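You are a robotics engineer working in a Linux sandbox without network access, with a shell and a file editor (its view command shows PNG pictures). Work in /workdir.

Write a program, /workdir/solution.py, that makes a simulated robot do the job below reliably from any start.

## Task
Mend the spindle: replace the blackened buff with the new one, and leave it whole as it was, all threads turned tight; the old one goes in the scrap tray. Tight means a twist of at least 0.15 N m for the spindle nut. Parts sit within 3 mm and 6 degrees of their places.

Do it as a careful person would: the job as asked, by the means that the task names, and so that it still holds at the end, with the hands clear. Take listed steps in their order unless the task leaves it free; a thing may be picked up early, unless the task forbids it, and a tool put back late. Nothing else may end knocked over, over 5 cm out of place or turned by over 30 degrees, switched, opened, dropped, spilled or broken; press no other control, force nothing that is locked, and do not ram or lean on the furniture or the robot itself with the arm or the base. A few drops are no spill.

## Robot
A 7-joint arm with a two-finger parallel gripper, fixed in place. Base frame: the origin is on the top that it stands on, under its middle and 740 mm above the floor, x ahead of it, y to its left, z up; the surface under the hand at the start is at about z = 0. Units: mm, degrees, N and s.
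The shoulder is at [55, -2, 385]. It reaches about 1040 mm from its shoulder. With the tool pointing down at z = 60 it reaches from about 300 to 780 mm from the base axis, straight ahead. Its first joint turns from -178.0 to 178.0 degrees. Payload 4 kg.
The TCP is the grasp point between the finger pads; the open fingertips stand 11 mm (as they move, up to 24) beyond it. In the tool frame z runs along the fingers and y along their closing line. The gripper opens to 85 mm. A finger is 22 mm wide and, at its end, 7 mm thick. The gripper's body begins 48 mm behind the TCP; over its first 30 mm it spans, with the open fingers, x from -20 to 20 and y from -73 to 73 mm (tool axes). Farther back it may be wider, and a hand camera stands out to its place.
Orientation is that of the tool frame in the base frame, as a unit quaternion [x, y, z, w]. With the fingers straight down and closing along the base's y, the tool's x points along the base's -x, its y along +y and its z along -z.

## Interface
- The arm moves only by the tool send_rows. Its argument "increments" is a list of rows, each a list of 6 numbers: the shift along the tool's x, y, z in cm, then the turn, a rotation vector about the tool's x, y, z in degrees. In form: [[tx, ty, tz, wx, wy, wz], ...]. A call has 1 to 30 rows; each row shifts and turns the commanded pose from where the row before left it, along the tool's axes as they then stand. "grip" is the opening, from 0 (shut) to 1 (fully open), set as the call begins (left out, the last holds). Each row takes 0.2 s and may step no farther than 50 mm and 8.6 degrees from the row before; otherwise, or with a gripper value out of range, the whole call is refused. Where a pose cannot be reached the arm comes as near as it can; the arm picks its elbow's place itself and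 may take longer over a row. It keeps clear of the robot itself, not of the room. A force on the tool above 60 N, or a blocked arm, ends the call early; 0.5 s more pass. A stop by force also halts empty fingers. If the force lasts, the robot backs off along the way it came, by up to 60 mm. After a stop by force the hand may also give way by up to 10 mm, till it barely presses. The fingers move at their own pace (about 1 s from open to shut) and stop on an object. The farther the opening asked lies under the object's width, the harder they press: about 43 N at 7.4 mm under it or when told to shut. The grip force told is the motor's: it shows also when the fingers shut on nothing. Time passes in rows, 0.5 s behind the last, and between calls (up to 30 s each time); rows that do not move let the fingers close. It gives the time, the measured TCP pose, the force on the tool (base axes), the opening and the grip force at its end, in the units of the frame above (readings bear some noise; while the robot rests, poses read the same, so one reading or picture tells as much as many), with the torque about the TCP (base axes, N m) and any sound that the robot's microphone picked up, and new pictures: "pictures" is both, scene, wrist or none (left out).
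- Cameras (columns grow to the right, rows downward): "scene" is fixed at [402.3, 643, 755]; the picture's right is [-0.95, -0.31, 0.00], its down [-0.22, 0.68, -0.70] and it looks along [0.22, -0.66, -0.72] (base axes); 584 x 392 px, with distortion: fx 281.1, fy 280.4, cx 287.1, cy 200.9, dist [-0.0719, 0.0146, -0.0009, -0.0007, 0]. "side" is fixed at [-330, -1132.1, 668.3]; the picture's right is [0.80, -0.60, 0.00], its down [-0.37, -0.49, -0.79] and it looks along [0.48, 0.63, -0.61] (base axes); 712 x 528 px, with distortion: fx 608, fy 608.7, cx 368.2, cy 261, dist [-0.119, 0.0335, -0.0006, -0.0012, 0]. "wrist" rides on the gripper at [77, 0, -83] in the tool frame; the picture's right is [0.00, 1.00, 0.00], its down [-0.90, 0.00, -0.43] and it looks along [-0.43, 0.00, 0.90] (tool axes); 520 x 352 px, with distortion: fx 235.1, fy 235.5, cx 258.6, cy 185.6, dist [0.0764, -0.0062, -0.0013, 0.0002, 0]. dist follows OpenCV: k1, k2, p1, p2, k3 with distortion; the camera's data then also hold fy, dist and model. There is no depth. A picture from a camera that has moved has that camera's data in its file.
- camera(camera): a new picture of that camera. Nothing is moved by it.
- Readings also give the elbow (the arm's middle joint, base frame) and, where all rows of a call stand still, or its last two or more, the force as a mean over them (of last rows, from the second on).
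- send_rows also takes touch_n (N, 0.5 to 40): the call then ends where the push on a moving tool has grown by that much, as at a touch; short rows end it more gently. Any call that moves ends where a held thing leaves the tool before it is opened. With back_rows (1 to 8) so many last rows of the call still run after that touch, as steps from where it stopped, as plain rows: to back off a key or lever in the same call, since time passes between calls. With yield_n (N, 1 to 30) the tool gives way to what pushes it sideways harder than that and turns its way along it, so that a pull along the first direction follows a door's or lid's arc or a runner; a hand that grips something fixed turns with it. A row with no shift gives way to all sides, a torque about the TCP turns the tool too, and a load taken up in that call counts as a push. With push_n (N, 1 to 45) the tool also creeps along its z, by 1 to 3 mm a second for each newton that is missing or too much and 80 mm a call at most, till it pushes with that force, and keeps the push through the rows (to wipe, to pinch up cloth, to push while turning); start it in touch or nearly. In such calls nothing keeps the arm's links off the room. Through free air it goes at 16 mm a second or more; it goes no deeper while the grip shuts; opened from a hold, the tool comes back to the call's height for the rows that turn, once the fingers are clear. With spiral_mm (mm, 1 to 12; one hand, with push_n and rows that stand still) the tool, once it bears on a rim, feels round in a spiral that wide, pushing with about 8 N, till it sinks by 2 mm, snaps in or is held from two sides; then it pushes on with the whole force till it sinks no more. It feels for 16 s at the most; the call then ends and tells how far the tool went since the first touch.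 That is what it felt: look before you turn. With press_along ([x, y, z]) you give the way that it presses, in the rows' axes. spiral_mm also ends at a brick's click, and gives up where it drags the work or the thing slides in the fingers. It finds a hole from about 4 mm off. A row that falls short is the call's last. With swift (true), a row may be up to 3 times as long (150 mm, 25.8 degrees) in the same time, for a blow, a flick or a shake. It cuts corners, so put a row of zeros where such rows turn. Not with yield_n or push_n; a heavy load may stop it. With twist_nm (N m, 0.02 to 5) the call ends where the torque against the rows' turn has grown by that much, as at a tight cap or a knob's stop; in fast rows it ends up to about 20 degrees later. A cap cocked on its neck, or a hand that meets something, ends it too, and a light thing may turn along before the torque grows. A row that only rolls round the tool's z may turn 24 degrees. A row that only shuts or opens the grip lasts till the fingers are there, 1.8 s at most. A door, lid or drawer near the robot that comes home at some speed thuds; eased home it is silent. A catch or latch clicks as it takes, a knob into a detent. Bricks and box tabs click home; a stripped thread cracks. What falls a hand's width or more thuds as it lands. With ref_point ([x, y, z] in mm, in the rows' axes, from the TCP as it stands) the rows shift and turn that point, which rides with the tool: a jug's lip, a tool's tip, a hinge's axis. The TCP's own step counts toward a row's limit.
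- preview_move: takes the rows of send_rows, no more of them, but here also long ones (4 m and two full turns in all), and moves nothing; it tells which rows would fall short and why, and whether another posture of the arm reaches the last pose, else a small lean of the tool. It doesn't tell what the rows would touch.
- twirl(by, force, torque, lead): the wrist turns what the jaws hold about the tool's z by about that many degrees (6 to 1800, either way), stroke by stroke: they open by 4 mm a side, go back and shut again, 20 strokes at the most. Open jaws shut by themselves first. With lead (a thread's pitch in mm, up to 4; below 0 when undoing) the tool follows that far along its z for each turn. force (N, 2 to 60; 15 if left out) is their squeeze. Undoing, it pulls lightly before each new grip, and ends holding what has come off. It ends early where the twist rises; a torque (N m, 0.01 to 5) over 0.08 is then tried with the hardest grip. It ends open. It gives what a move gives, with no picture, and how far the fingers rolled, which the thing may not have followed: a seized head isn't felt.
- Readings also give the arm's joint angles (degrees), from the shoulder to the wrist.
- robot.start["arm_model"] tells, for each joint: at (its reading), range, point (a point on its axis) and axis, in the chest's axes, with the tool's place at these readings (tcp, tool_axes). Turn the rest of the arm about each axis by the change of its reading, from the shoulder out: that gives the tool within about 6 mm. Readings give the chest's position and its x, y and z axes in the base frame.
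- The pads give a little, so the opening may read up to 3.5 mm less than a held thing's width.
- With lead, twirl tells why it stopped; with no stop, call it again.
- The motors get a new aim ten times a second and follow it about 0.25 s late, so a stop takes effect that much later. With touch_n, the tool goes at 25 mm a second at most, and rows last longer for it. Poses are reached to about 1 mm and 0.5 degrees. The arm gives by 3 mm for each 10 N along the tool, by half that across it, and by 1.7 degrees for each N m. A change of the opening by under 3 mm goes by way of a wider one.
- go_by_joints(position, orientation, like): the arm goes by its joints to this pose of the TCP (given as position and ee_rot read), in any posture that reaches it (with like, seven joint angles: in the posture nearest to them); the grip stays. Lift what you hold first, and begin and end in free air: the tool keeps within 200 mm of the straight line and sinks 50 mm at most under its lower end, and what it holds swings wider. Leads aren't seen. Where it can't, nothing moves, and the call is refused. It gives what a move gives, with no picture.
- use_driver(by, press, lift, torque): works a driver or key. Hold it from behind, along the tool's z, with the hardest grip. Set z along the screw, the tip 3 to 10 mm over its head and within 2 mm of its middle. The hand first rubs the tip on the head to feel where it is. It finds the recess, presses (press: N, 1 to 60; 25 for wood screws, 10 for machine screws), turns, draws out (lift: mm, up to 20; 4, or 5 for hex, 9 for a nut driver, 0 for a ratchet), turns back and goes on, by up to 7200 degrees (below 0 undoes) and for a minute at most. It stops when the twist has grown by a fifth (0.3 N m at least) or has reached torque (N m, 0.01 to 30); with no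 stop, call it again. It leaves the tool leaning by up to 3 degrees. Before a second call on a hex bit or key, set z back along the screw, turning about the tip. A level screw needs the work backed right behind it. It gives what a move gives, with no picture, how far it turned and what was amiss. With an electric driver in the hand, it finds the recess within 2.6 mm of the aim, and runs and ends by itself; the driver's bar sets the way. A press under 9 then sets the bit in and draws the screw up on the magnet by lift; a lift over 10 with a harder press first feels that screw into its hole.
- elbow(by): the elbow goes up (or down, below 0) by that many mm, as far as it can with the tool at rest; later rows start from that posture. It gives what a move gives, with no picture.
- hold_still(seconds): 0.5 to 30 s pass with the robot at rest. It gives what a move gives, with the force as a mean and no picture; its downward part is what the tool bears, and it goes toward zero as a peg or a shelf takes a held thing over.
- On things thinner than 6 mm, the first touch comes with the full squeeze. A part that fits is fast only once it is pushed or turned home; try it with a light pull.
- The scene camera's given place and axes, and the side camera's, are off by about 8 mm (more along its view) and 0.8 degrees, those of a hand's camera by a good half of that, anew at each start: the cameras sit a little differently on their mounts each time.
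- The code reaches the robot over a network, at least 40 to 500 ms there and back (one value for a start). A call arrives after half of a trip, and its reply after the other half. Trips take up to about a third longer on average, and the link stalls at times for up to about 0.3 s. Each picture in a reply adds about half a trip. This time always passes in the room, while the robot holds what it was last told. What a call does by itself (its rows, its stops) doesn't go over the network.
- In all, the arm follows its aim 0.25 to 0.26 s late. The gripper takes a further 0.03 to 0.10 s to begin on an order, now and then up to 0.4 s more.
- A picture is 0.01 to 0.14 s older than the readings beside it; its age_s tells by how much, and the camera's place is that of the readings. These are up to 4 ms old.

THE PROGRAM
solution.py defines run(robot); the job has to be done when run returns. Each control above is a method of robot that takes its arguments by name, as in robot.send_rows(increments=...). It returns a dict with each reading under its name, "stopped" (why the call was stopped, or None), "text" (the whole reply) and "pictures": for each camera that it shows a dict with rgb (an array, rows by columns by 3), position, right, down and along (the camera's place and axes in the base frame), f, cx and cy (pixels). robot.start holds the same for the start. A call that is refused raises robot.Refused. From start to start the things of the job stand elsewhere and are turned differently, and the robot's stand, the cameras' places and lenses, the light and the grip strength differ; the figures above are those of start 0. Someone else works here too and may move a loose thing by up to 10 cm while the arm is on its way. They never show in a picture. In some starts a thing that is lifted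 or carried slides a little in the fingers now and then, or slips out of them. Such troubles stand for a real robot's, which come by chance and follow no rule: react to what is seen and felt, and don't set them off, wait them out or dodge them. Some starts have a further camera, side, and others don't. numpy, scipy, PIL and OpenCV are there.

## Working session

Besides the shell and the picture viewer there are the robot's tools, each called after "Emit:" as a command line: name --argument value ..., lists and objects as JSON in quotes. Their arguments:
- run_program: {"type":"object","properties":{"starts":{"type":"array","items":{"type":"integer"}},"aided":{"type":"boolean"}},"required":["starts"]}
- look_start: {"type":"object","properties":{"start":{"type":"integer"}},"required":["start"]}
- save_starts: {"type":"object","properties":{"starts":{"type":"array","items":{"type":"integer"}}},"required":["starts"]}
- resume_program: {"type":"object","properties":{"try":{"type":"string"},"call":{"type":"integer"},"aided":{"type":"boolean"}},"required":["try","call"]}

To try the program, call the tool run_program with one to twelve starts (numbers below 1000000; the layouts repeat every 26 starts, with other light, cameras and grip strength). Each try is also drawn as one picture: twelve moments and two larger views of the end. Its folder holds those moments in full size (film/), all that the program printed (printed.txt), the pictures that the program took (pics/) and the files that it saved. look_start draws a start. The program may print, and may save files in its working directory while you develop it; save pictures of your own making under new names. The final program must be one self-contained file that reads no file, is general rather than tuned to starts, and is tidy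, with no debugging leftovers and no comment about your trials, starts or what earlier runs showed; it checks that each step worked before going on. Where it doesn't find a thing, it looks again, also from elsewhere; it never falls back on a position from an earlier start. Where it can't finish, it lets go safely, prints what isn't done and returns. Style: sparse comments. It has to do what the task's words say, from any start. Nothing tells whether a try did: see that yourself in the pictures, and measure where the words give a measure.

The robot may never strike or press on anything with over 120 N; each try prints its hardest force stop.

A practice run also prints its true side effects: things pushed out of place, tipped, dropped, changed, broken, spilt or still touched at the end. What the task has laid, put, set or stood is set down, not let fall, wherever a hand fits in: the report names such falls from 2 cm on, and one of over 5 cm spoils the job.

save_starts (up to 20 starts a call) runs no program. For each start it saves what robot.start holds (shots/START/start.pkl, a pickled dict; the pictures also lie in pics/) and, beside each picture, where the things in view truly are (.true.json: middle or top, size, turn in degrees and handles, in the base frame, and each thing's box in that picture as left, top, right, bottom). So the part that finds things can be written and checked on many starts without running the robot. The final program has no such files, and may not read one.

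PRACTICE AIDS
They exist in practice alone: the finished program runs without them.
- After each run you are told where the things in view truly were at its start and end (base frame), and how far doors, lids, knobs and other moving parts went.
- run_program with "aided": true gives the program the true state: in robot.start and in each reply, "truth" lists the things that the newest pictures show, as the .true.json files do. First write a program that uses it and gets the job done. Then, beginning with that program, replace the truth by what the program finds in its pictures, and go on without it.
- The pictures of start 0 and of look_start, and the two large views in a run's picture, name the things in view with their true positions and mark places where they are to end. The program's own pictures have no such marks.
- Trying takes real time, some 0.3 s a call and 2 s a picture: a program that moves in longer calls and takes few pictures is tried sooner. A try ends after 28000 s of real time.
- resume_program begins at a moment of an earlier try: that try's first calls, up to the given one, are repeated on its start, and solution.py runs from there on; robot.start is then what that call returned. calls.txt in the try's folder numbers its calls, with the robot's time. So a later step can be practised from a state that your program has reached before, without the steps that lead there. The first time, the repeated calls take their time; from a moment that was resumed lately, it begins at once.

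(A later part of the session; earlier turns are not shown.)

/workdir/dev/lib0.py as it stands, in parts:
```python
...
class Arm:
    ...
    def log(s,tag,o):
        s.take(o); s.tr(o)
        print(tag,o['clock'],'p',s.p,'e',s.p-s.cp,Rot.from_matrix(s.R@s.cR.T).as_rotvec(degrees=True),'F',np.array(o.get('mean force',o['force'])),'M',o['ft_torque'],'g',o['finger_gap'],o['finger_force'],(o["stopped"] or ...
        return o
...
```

View /workdir/z.png

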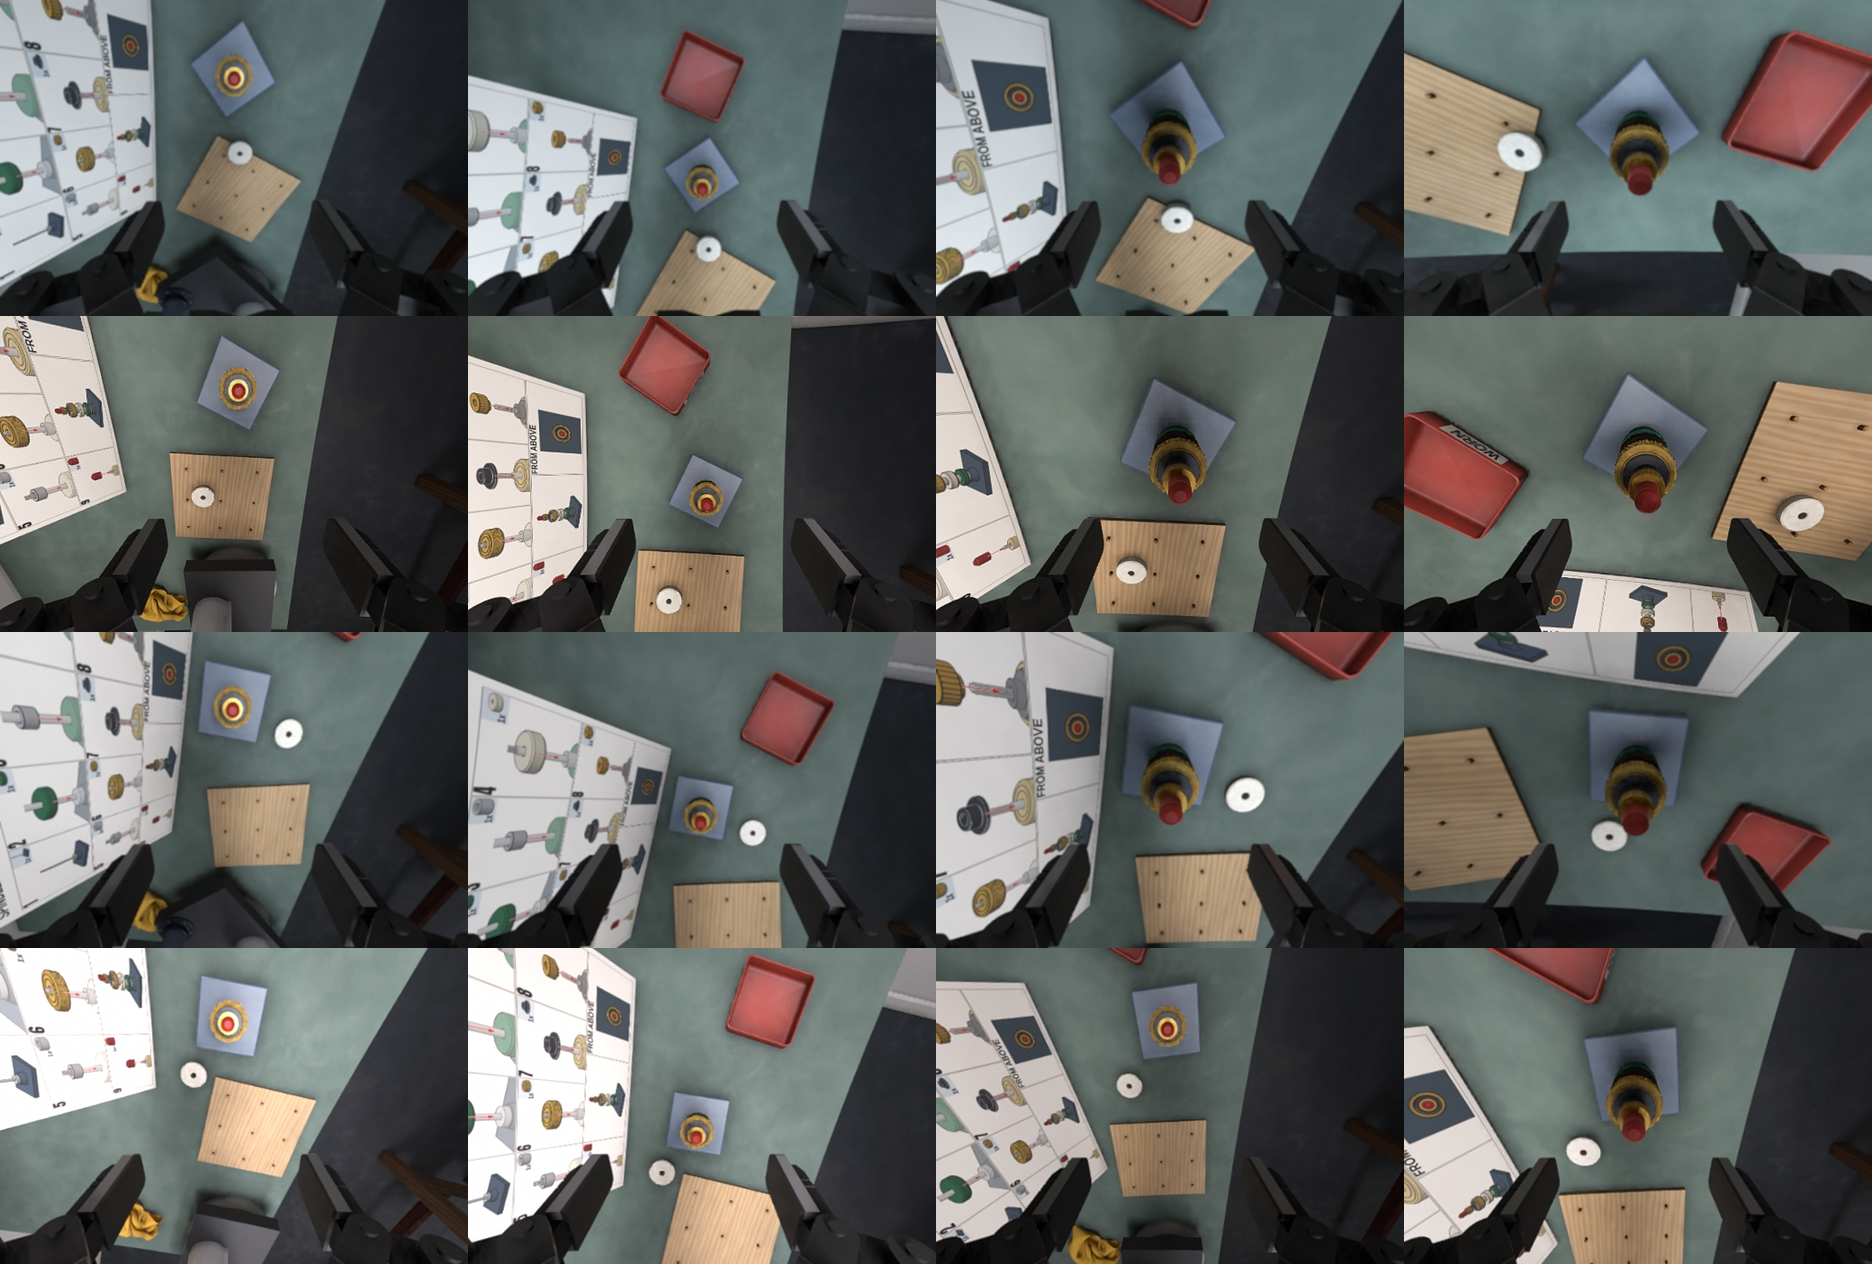

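```bash
cd /workdir; cat > dev/colstat.py <<'E'
import pickle,numpy as np,cv2,glob
np.set_printoptions(precision=2,suppress=True,linewidth=170)
def proj(c,P):
    P=np.atleast_2d(P)-c['position']; x=P@c['right']/(P@c['along']); y=P@c['down']/(P@c['along'])
    k1,k2,p1,p2,k3=c['dist']; r=x*x+y*y; g=1+k1*r+k2*r*r
    return np.c_[c['f']*(x*g+2*p1*x*y+p2*(r+2*x*x))+c['cx'],c['fy']*(y*g+p1*(r+2*y*y)+2*p2*x*y)+c['cy']]
def ring(c,r,z): 
    a=np.linspace(0,6.28,24); return np.c_[c[0]+r*np.cos(a),c[1]+r*np.sin(a),np.full(24,z)]
def samp(d,P):
    uv=proj(d,P).round().astype(int); im=cv2.GaussianBlur(d['rgb'].astype(np.float32),(0,0),.8)+4
    ok=(uv[:,0]>=0)&(uv[:,0]<520)&(uv[:,1]>=0)&(uv[:,1]<352); uv=uv[ok]
    c=np.log(im[uv[:,1],uv[:,0]]); return np.median(np.c_[c[:,0]-c[:,1],c[:,2]-c[:,1],c[:,1]],0)
if __name__=='__main__':
  rows={}
  for f in sorted(glob.glob('runs/010*/v1.pkl')):
    d=pickle.load(open(f,'rb')); T=d['truth']; S=T['spindle stand']['centre']
    t=samp(d,ring(S,100,0)); rows.setdefault('table',[]).append(t)
    for n,P in dict(plate=ring(S,52,12),cap=ring(S,2,163),tray=ring(T['worn tray']['top'],30,4),wood=ring(T['spares board']['centre'],50,9),buff=ring(T['buff']['centre'],16,T['buff']['centre'][2]+8),wheel=ring(S,23,114),floor=np.array([[S[0]+400*np.sin(np.arctan2(S[1],S[0])),S[1]-400*np.cos(np.arctan2(S[1],S[0])),0]])).items():
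        rows.setdefault(n,[]).append(samp(d,P)-t)
  for n,v in rows.items(): v=np.array(v); print(n,'min',np.nanmin(v,0),'med',np.nanmedian(v,0),'max',np.nanmax(v,0))
  for n,c,r,z in [('spindle nut',(10,-530),9,15),('clamp flange',(0,-580),16,4),('stitched cotton wheel',(-9,-646),15,18),('wheel spacer',(240,-469),9,14)]:
    d=pickle.load(open(f'runs/007_start0/p_{n}.pkl','rb'));  d['position']=d['position']
    uv=proj(d,ring(c,45,0)); t=samp(d,ring(c,45,0)); print(n,t,samp(d,ring(c,r,z))-t)
  d=pickle.load(open(f'runs/007_start0/s_wheel spacer.pkl','rb')); t=samp(d,ring((130,-566),100,0)); print('old',samp(d,ring((130,-566),18,82))-t)
E
python3 dev/colstat.py 2>/dev/null
python3 - <<'E'
import pickle,numpy as np,cv2
from PIL import Image
out=[]
for f in ['runs/010_start13/v1.pkl','runs/010_start24/v2.pkl','runs/007_start0/p_stitched cotton wheel.pkl','runs/007_start0/p_wheel spacer.pkl']:
    d=pickle.load(open('/workdir/'+f,'rb')); c=np.log(cv2.GaussianBlur(d['rgb'].astype(np.float32),(0,0),.7)+4)
    u=c[...,0]-c[...,1]; v=c[...,2]-c[...,1]
    u0=np.median(u[20:120,200:320]);v0=np.median(v[20:120,200:320])
    out.append(np.hstack([d['rgb'],np.dstack([np.clip(128+500*(u-u0),0,255)]*3),np.dstack([np.clip(128+500*(v-v0),0,255)]*3)]))
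Image.fromarray(np.vstack(out).astype(np.uint8)).save('/workdir/z.png')
E
```

```text
(no output)
```

View /workdir/z.png

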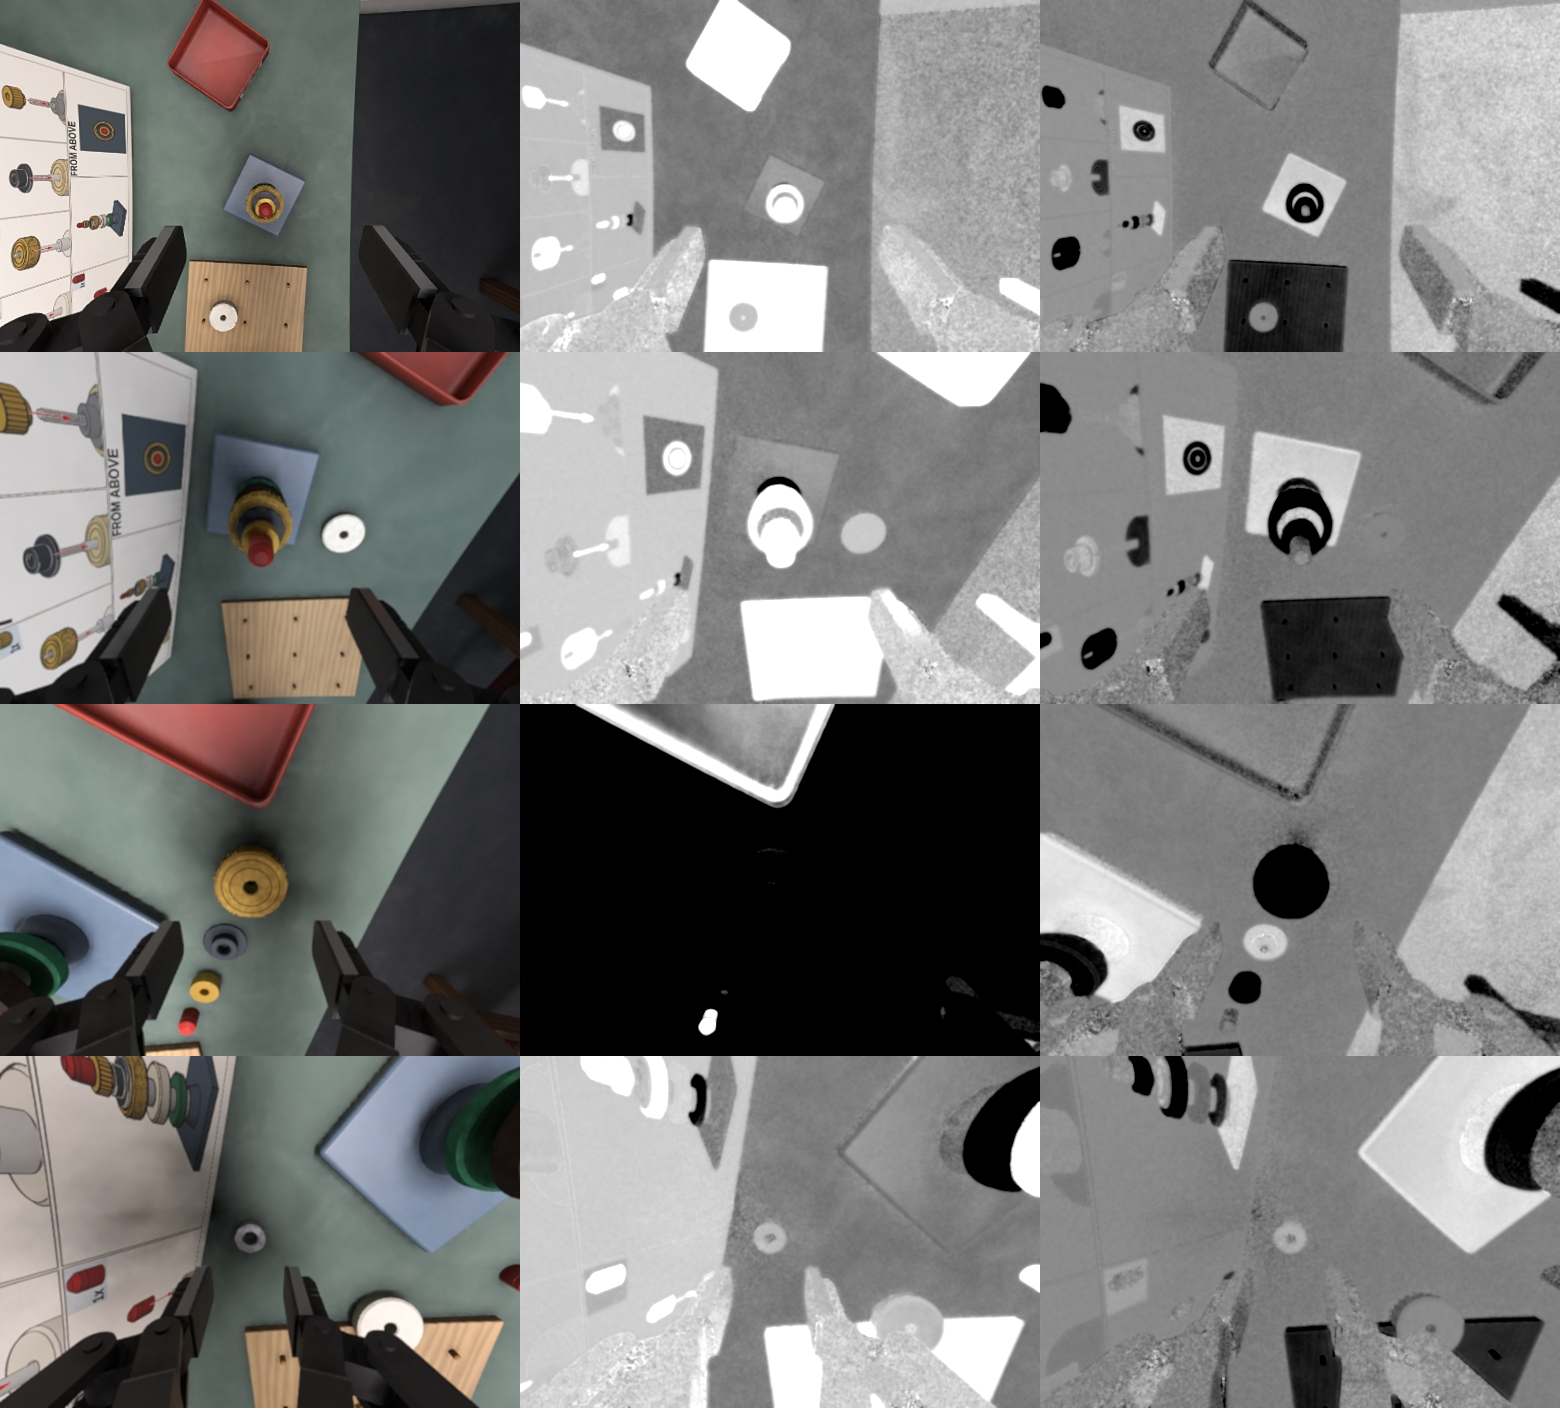

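```bash
cd /workdir; ls; ls dev runs; cat dev/lib0.py; cat dev/colstat.py; nproc; free -g
```

```text
dev
m_scene0.png
m_scene1.png
m_scene2.png
m_side0.png
m_side1.png
m_side2.png
m_wrist0.png
m_wrist1.png
m_wrist2.png
pics
runs
shots
solution.py
start0
summ.py
summ2.py
z.png
dev:
colstat.py
e1.py
e2.py
e3.py
e4.py
e5.py
e6.py
e7.py
e8.py
lib0.py
mont.py

runs:
003_start0
004_start0
005_start0
006_start0
007_start0
008_start0
009_start0
010_start0
010_start1
010_start11
010_start13
010_start14
010_start18
010_start20
010_start21
010_start24
010_start25
010_start5
010_start8
import numpy as np, pickle
from scipy.spatial.transform import Rotation as Rot
np.set_printoptions(precision=1, suppress=True, linewidth=160)
UP=np.array([0,0,1.])
def ori(psi,tilt=0):
    a,t=np.radians([psi,tilt]); o=np.array([np.cos(a),np.sin(a),0])
    z=np.sin(t)*o-np.cos(t)*UP; x=np.cos(t)*o+np.sin(t)*UP
    return np.column_stack([x,np.cross(z,x),z])
SKIP=('clock','position','ee_rot','force','ft_torque','finger_gap','finger_force','stopped','text','pictures','truth','joint angles','elbow','chest position','chest axes',"joints allow a turn about the tool's z of",'mean force')
class Arm:
    def __init__(s,robot):
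        s.r=robot; s.take(robot.start); s.n=0; s.T={}; s.tr(robot.start); s.sync()
    def sync(s): s.cp=s.p.copy(); s.cR=s.R.copy()
    def tr(s,o):
        t=o.get('truth')
        if t:
            if isinstance(t,dict): t=t.get('things',t)
            for k in t: s.T[k['name']]=k
    def take(s,o):
        s.o=o; s.p=np.array(o['position'],float); s.R=Rot.from_quat(o['ee_rot']).as_matrix()
    def log(s,tag,o):
        s.take(o); s.tr(o)
        print(tag,o['clock'],'p',s.p,'e',s.p-s.cp,Rot.from_matrix(s.R@s.cR.T).as_rotvec(degrees=True),'F',np.array(o.get('mean force',o['force'])),'M',o['ft_torque'],'g',o['finger_gap'],o['finger_force'],(o["stopped"] or "")[:70],{k:v for k,v in o.items() if k not in SKIP and not k.startswith("stopped in")} or '')
        return o
    def rows(s,p,R,step=40,turn=8):
        p=np.array(p,float); rv=Rot.from_matrix(s.cR.T@R).as_rotvec(degrees=True)
        n=max(1,int(np.ceil(max(np.linalg.norm(p-s.cp)/step,np.linalg.norm(rv)/turn))))
        out=[]; Rc=s.cR.copy(); dR=Rot.from_rotvec(rv/n,degrees=True).as_matrix()
        for i in range(n):
            out.append([*(Rc.T@(p-s.cp)/n/10),*(rv/n)]); Rc=Rc@dR
        return [[float(v) for v in r] for r in out]
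    def move(s,p,R=None,step=40,turn=8,tag='move',still=0,**k):
        R=s.cR if R is None else R
        rows=s.rows(p,R,step,turn)+[[0]*6]*still
        s.cp=np.array(p,float); s.cR=R
        while rows:
            o=s.r.send_rows(increments=rows[:30],**k); rows=rows[30:]
            s.log(tag,o)
            if o['stopped']: s.cp=s.p.copy(); break
        return o
    def rel(s,d,**k): return s.move(s.cp+np.array(d,float),**k)
    def grip(s,mm,n=1,**k):
        return s.log('grip',s.r.send_rows(increments=[[0]*6]*n,grip=float(np.clip(mm/85,0,1)),**k))
    def pic(s,name,cam='wrist'):
        o=s.r.camera(camera=cam); s.tr(o)
        d=dict(o['pictures'][cam]); d['p']=s.p; d['R']=s.R; d['truth']=o.get('truth'); d['gap']=s.o['finger_gap']
        pickle.dump(d,open(name+'.pkl','wb')); return o
    def show(s,*names):
        for n in names:
            t=s.T.get(n); print('   TRUE',n,t and (t['centre'],t['yaw'],t['tilt']))
def roll(A,deg,lift=0,pre=0,**k):
    n=int(np.ceil(abs(deg)/24))
    rows=[[0]*6]*pre+([[0,0,-lift/10,0,0,0]] if lift else [])+[[0,0,0,0,0,deg/n]]*n
    A.cp=A.cp-lift*A.cR[:,2]; A.cR=A.cR@Rot.from_rotvec([0,0,deg],degrees=True).as_matrix()
    o=A.r.send_rows(increments=rows,**k); A.log('roll',o); print('     q',o['joint angles'])
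    if o['stopped']: A.cR=A.R.copy()
    return o
import pickle,numpy as np,cv2,glob
np.set_printoptions(precision=2,suppress=True,linewidth=170)
def proj(c,P):
    P=np.atleast_2d(P)-c['position']; x=P@c['right']/(P@c['along']); y=P@c['down']/(P@c['along'])
    k1,k2,p1,p2,k3=c['dist']; r=x*x+y*y; g=1+k1*r+k2*r*r
    return np.c_[c['f']*(x*g+2*p1*x*y+p2*(r+2*x*x))+c['cx'],c['fy']*(y*g+p1*(r+2*y*y)+2*p2*x*y)+c['cy']]
def ring(c,r,z): 
    a=np.linspace(0,6.28,24); return np.c_[c[0]+r*np.cos(a),c[1]+r*np.sin(a),np.full(24,z)]
def samp(d,P):
    uv=proj(d,P).round().astype(int); im=cv2.GaussianBlur(d['rgb'].astype(np.float32),(0,0),.8)+4
    ok=(uv[:,0]>=0)&(uv[:,0]<520)&(uv[:,1]>=0)&(uv[:,1]<352); uv=uv[ok]
    c=np.log(im[uv[:,1],uv[:,0]]); return np.median(np.c_[c[:,0]-c[:,1],c[:,2]-c[:,1],c[:,1]],0)
if __name__=='__main__':
  rows={}
  for f in sorted(glob.glob('runs/010*/v1.pkl')):
    d=pickle.load(open(f,'rb')); T=d['truth']; S=T['spindle stand']['centre']
    t=samp(d,ring(S,100,0)); rows.setdefault('table',[]).append(t)
    for n,P in dict(plate=ring(S,52,12),cap=ring(S,2,163),tray=ring(T['worn tray']['top'],30,4),wood=ring(T['spares board']['centre'],50,9),buff=ring(T['buff']['centre'],16,T['buff']['centre'][2]+8),wheel=ring(S,23,114),floor=np.array([[S[0]+400*np.sin(np.arctan2(S[1],S[0])),S[1]-400*np.cos(np.arctan2(S[1],S[0])),0]])).items():
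        rows.setdefault(n,[]).append(samp(d,P)-t)
  for n,v in rows.items(): v=np.array(v); print(n,'min',np.nanmin(v,0),'med',np.nanmedian(v,0),'max',np.nanmax(v,0))
  for n,c,r,z in [('spindle nut',(10,-530),9,15),('clamp flange',(0,-580),16,4),('stitched cotton wheel',(-9,-646),15,18),('wheel spacer',(240,-469),9,14)]:
    d=pickle.load(open(f'runs/007_start0/p_{n}.pkl','rb'));  d['position']=d['position']
    uv=proj(d,ring(c,45,0)); t=samp(d,ring(c,45,0)); print(n,t,samp(d,ring(c,r,z))-t)
  d=pickle.load(open(f'runs/007_start0/s_wheel spacer.pkl','rb')); t=samp(d,ring((130,-566),100,0)); print('old',samp(d,ring((130,-566),18,82))-t)
2
               total        used        free      shared  buff/cache   available
Mem:               3           0           3           0           0           3
Swap:              0           0           0
```

```bash
cd /workdir; cat dev/mont.py; for f in dev/e5.py dev/e6.py dev/e7.py dev/e8.py; do echo "== $f"; cat $f; done; cat shots/0/pics/000_scene.true.json | head -c 3000
```

```text
import sys,pickle
from PIL import Image
import numpy as np
# usage: mont.py out cols scale files...   (file may carry :l,t,r,b)
out,cols,sc=sys.argv[1],int(sys.argv[2]),float(sys.argv[3]); ims=[]
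for f in sys.argv[4:]:
    f,*c=f.split(':')
    im=Image.fromarray(pickle.load(open(f,'rb'))['rgb']) if f.endswith('pkl') else Image.open(f).convert('RGB')
    if c: im=im.crop(tuple(map(int,c[0].split(','))))
    ims.append(im.resize((int(im.width*sc),int(im.height*sc)),Image.LANCZOS))
W=max(i.width for i in ims);H=max(i.height for i in ims)
M=Image.new('RGB',(W*cols,H*((len(ims)+cols-1)//cols)))
for k,i in enumerate(ims): M.paste(i,(k%cols*W,k//cols*H))
M.save(out)
== dev/e5.py
def run(robot):
    A=Arm(robot)
    S=np.array([130,-566,0.])
    psi=np.degrees(np.arctan2(S[1],S[0])); R=ori(psi); out=R[:,0]; lat=R[:,1]
    A.cp=np.array([130,-566,164.5]); A.cR=R@Rot.from_rotvec([0,0,-120],degrees=True).as_matrix()
    A.rel([0,0,25],step=5); A.move(S+[0,0,215],R)
    def park(P,zc,w,name):
        P=np.array([*P,0.])
        A.pic('h_'+name)
        A.move(P+[0,0,215]); A.move(P+[0,0,zc+8]); A.move(P+[0,0,zc-4],step=2,touch_n=3)
        A.grip(w+14); A.rel([0,0,70]); A.pic('p_'+name); A.show(name)
        A.move(P+[0,0,215]); A.move(S+[0,0,215]); A.pic('s_'+name)
    park((10,-530),26,27,'spindle nut')
    A.move(S+[0,0,143],step=15,grip=40/85); A.grip(0); A.pic('g_fl'); A.rel([0,0,50],step=5);  A.move(S+[0,0,215])
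    park((0,-580),29,24,'clamp flange')
    A.move(S+[0,0,119],step=15,grip=70/85); A.grip(44); A.pic('g_co'); A.rel([0,0,70],step=7);  A.move(S+[0,0,215])
    park((-10,-645),23,52,'stitched cotton wheel')
    A.move(S+[0,0,115],step=15,grip=1); A.pic('g_sp0')
    A.move(S+[0,0,85],step=2,touch_n=4); A.rel([0,0,0],still=2); A.pic('palm'); A.pic('palms','side')
    A.move(S+[0,0,115]); A.grip(40)
    A.move(S+[0,0,100],step=2,touch_n=4); A.rel([0,0,2]); A.grip(0); A.pic('g_sp'); A.rel([0,0,80],step=7);  A.move(S+[0,0,215])
    park((240,-470),26,24,'wheel spacer')
    print(A.T)
== dev/e6.py
def run(robot):
    A=Arm(robot)
    S=np.array([130,-566,0.])
    psi=np.degrees(np.arctan2(S[1],S[0])); R=ori(psi); out=R[:,0]; lat=R[:,1]; RT=ori(psi,35)
    A.cp=S+[0,0,215]; A.cR=R
    A.move(S-2*out+[0,0,200],RT,grip=70/85); A.pic('t0')
    A.move(S-2*out+[0,0,91],step=8,touch_n=5); A.pic('t1'); A.pic('t1s','side'); A.grip(44)
    A.rel([0,0,100],step=8); A.pic('h_old'); A.show('blackened buff')
    T=np.array([43,-777,0.])
    A.move(T+[0,0,190]); A.move(T+[0,0,40]); A.move(T+[0,0,20],step=2,touch_n=3); A.pic('t2s','side'); A.grip(62); A.rel([0,0,100]); A.pic('p_old'); A.show('blackened buff')
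    A.move(T+[0,0,220]); B=np.array([104,-414,0.])
    A.move(B+[0,0,220],ori(-72)); A.move(B+[0,0,90],grip=1); A.pic('n0')
    A.grip(70); A.move(B+[0,0,33],step=5,touch_n=4); A.grip(44); A.rel([0,0,40]); A.pic('h_new'); A.show('buff')
    P=np.array([240,-560,0.])
    A.move(B+[0,0,100]); A.move(P+[0,0,100]);A.move(P+[0,0,45]); A.move(P+[0,0,15],step=2,touch_n=3); A.grip(70); A.rel([0,0,70]); A.pic('p_new'); A.show('buff')
    P=np.array(A.T['buff']['centre']); P[2]=0
    A.move(P-2*out+[0,0,90],RT); A.pic('p_new2'); A.move(P-2*out+[0,0,25.5],step=5,touch_n=4); A.grip(44)
    A.rel([0,0,175]); A.move(S-2*out+[0,0,200]); A.pic('h_new2'); A.show('buff')
    def insert(name,xy,zfree,zend):
        A.move(xy+[0,0,zfree]); A.pic('i_'+name); A.show(name)
        o=A.move(xy+[0,0,zend],step=4,touch_n=6); A.rel([0,0,0],still=2); A.pic('j_'+name); A.show(name)
        if A.p[2]>zend+8:
            o=robot.send_rows(increments=[[0]*6]*3,push_n=8,spiral_mm=4,press_along=[float(v) for v in A.R.T@-UP]); A.log('spiral',o); print(o['text'][-400:]); A.sync(); A.show(name)
            xy=A.p*[1,1,0]
            o=A.move(xy+[0,0,zend],step=4,touch_n=6); A.rel([0,0,0],still=2); A.pic('k_'+name); A.show(name)
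    insert('buff',S-2*out+2.5*lat,186,88)
    A.grip(66); A.move(S-2*out+[0,0,200]); A.move(S+[0,0,215],R); A.pic('s_buff'); A.show('buff')
    def fetch(name,P,z,w):
        P=np.array([*P,0.])
        A.move(P+[0,0,215],R,grip=(w+20)/85); A.move(P+[0,0,z+10]); A.move(P+[0,0,z],step=5); A.grip(w-9); A.move(P+[0,0,215]); A.move(S+[0,0,215])
    def leave(name,w):
        A.grip(w+12); A.move(S+[0,0,215]); A.pic('s2_'+name); A.show(name)
    fetch('wheel spacer',(240,-469),25.5,24); insert('wheel spacer',S+2.5*out,186,106); leave('wheel spacer',24)
    fetch('stitched cotton wheel',(-9,-646),24,52); insert('stitched cotton wheel',S+3.5*lat,184,117); leave('stitched cotton wheel',52)
    fetch('clamp flange',(0,-580),30,24); insert('clamp flange',S-1.5*out,190,141); leave('clamp flange',24)
    fetch('spindle nut',(10,-530),26,27); insert('spindle nut',S+1.5*out,186,156)
== dev/e7.py
def run(robot):
    A=Arm(robot)
    S=np.array([130,-566,0.])
    psi=np.degrees(np.arctan2(S[1],S[0])); R=ori(psi); out=R[:,0]; lat=R[:,1]; RT=ori(psi,35)
    A.grip(40); A.move(S+[0,0,300],R); A.show('spindle nut')
    o=robot.go_by_joints(position=[130,-566,300],orientation=[float(v) for v in Rot.from_matrix(R).as_quat()],like=[-82,40,0,67,0,73,0]); A.log('gbj',o); print(o['joint angles'])
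    A.move(S+[0,0,200]); A.move(S+[0,0,160],step=10); A.pic('n0')
    roll(A,-90)
    def st(deg,**k): 
        o=roll(A,deg,**k); A.pic('x'); A.show('spindle nut'); return o
    for i in range(15):
        o=roll(A,180,lift=-2,pre=1,grip=23.5/85,twist_nm=.12)
        if i<3 or i>9: A.pic('x'); A.show('spindle nut')
        if o['stopped']: break
        roll(A,-180,lift=2-.625,pre=1,grip=36/85)
    A.rel([0,0,0],still=2)
    A.grip(36); roll(A,-60); A.grip(0)
    for i in range(10):
        o=roll(A,2); 
        if abs(o['ft_torque'][2])>.4: break
    A.pic('x'); A.show('spindle nut')
    A.grip(40); A.move(S+[0,0,215],R)
    P=np.array([20,-480,0.])
    A.move(P+[0,0,215]); A.move(P+[0,0,36]); A.move(P+[0,0,26.5],step=5); A.grip(0); A.move(P+[0,0,215]); A.move(S+[0,0,215])
    A.move(S+1.5*out+[0,0,187]); A.pic('i_cap'); A.show('tip cap')
    o=A.move(S+1.5*out+[0,0,166],step=3,touch_n=4); A.pic('j_cap'); A.show('tip cap')
    o=robot.send_rows(increments=[[0]*6]*3,push_n=20,spiral_mm=3); A.log('spiral',o); print(o['stopped']); A.sync(); A.pic('k_cap'); A.show('tip cap')
    A.rel([0,0,0],still=2); A.rel([0,0,2],still=2); A.rel([0,0,2],still=2); A.rel([0,0,1],still=2); A.grip(40); A.rel([0,0,80]); A.pic('end'); A.show('tip cap')
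== dev/e8.py
def run(robot):
    A=Arm(robot)
    S=np.array(A.T['spindle stand']['centre'],float); S[2]=0
    psi=np.degrees(np.arctan2(S[1],S[0])); R=ori(psi); out=R[:,0]; lat=R[:,1]
    def look(name,p,R,**k):
        o=A.move(p,R,step=48,turn=8.4,still=1,pictures='wrist',**k); print(o['joint angles'],o['elbow'])
        d=dict(o['pictures']['wrist']); d['p']=A.p; d['R']=A.R; d['truth']=dict(A.T); d['gap']=o['finger_gap']
        pickle.dump(d,open(name+'.pkl','wb'))
    look('v0',S-60*out+[0,0,370],ori(psi,0))
    look('v1',S+20*out+[0,0,350],ori(psi,20))
    look('v2',S+[0,0,215],ori(psi,0))
    roll(A,-84); look('v3',S+[0,0,200],A.cR)
    roll(A,168); look('v4',S+[0,0,200],A.cR)
{"time_s": 0.0, "things": [{"name": "spindle stand", "centre": [130.0, -566.0, 77.0], "size": [120.0, 120.0, 155.0], "yaw": -116.0, "tilt": 0, "foot_top_z": [0.0, 155.0], "box": [401, 137, 436, 159]}, {"name": "green abrasive wheel", "centre": [130.0, -566.0, 46.0], "size": [52.0, 52.0, 12.0], "yaw": -116.0, "tilt": 0, "foot_top_z": [40.0, 52.0], "box": [415, 137, 428, 145]}, {"name": "buff", "centre": [104.0, -414.0, 15.0], "size": [52.0, 52.0, 16.0], "yaw": 135.0, "tilt": 18, "foot_top_z": [-3.0, 33.0], "box": [420, 164, 433, 172]}, {"name": "stitched cotton wheel", "centre": [130.0, -566.0, 105.0], "size": [52.0, 52.0, 18.0], "yaw": -116.0, "tilt": 0, "foot_top_z": [96.0, 114.0], "box": [418, 125, 432, 135]}, {"name": "clamp flange", "centre": [130.0, -566.0, 120.0], "size": [39.0, 39.0, 12.0], "yaw": -116.0, "tilt": 0, "foot_top_z": [114.0, 126.0], "box": [422, 125, 431, 130]}, {"name": "spindle nut", "centre": [130.0, -566.0, 134.0], "size": [27.0, 27.0, 15.0], "yaw": -116.0, "tilt": 0, "foot_top_z": [127.0, 142.0], "box": [424, 121, 431, 127]}, {"name": "tip cap", "centre": [130.0, -566.0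, 153.0], "size": [18.0, 18.0, 20.0], "yaw": -116.0, "tilt": 0, "foot_top_z": [143.0, 163.0], "box": [426, 117, 432, 123]}, {"name": "blackened buff", "centre": [130.0, -566.0, 74.0], "size": [52.0, 52.0, 16.0], "yaw": -116.0, "tilt": 0, "foot_top_z": [66.0, 82.0], "box": [417, 132, 430, 141]}, {"name": "worn tray", "top": [43.0, -777.0, 4.0], "size": [124.0, 124.0], "yaw": -102.0}, {"name": "spindle leaflet", "centre": [367.0, -573.0, 133.0], "size": [420.0, 193.0, 265.0], "yaw": -91.0, "tilt": 0, "foot_top_z": [0.0, 265.0], "box": [340, 68, 392, 170]}, {"name": "spares board", "centre": [79.0, -294.0, 9.0], "size": [230.0, 230.0, 17.0], "yaw": -72.0, "tilt": 0, "foot_top_z": [0.0, 17.0], "box": [397, 169, 461, 211]}]}
```

```bash
cd /workdir; python3 dev/mont.py /tmp/a.png 3 1 runs/010_start{0,1,5,8,11,13,14,18,20,21,24,25}/v0.pkl; python3 dev/mont.py /tmp/b.png 3 1 runs/010_start{0,1,5,8,11,13,14,18,20,21,24,25}/v1.pkl; python3 dev/mont.py /tmp/c.png 3 1 runs/010_start{0,1,5,8}/v{2,3,4}.pkl; python3 dev/colstat.py
```

```text
Traceback (most recent call last):
  File "/workdir/dev/colstat.py", line 18, in <module>
    for n,P in dict(plate=ring(S,52,12),cap=ring(S,2,163),tray=ring(T['worn tray']['top'],30,4),wood=ring(T['spares board']['centre'],50,9),buff=ring(T['buff']['centre'],16,T['buff']['centre'][2]+8),wheel=ring(S,23,114),floor=np.array([[S[0]+400*np.sin(np.arctan2(S[1],S[0])),S[1]-400*np.cos(np.arctan2(S[1],S[0])),0]])).items():
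                                                                                                          ~^^^^^^^^^^^^^^^^
KeyError: 'spares board'
```

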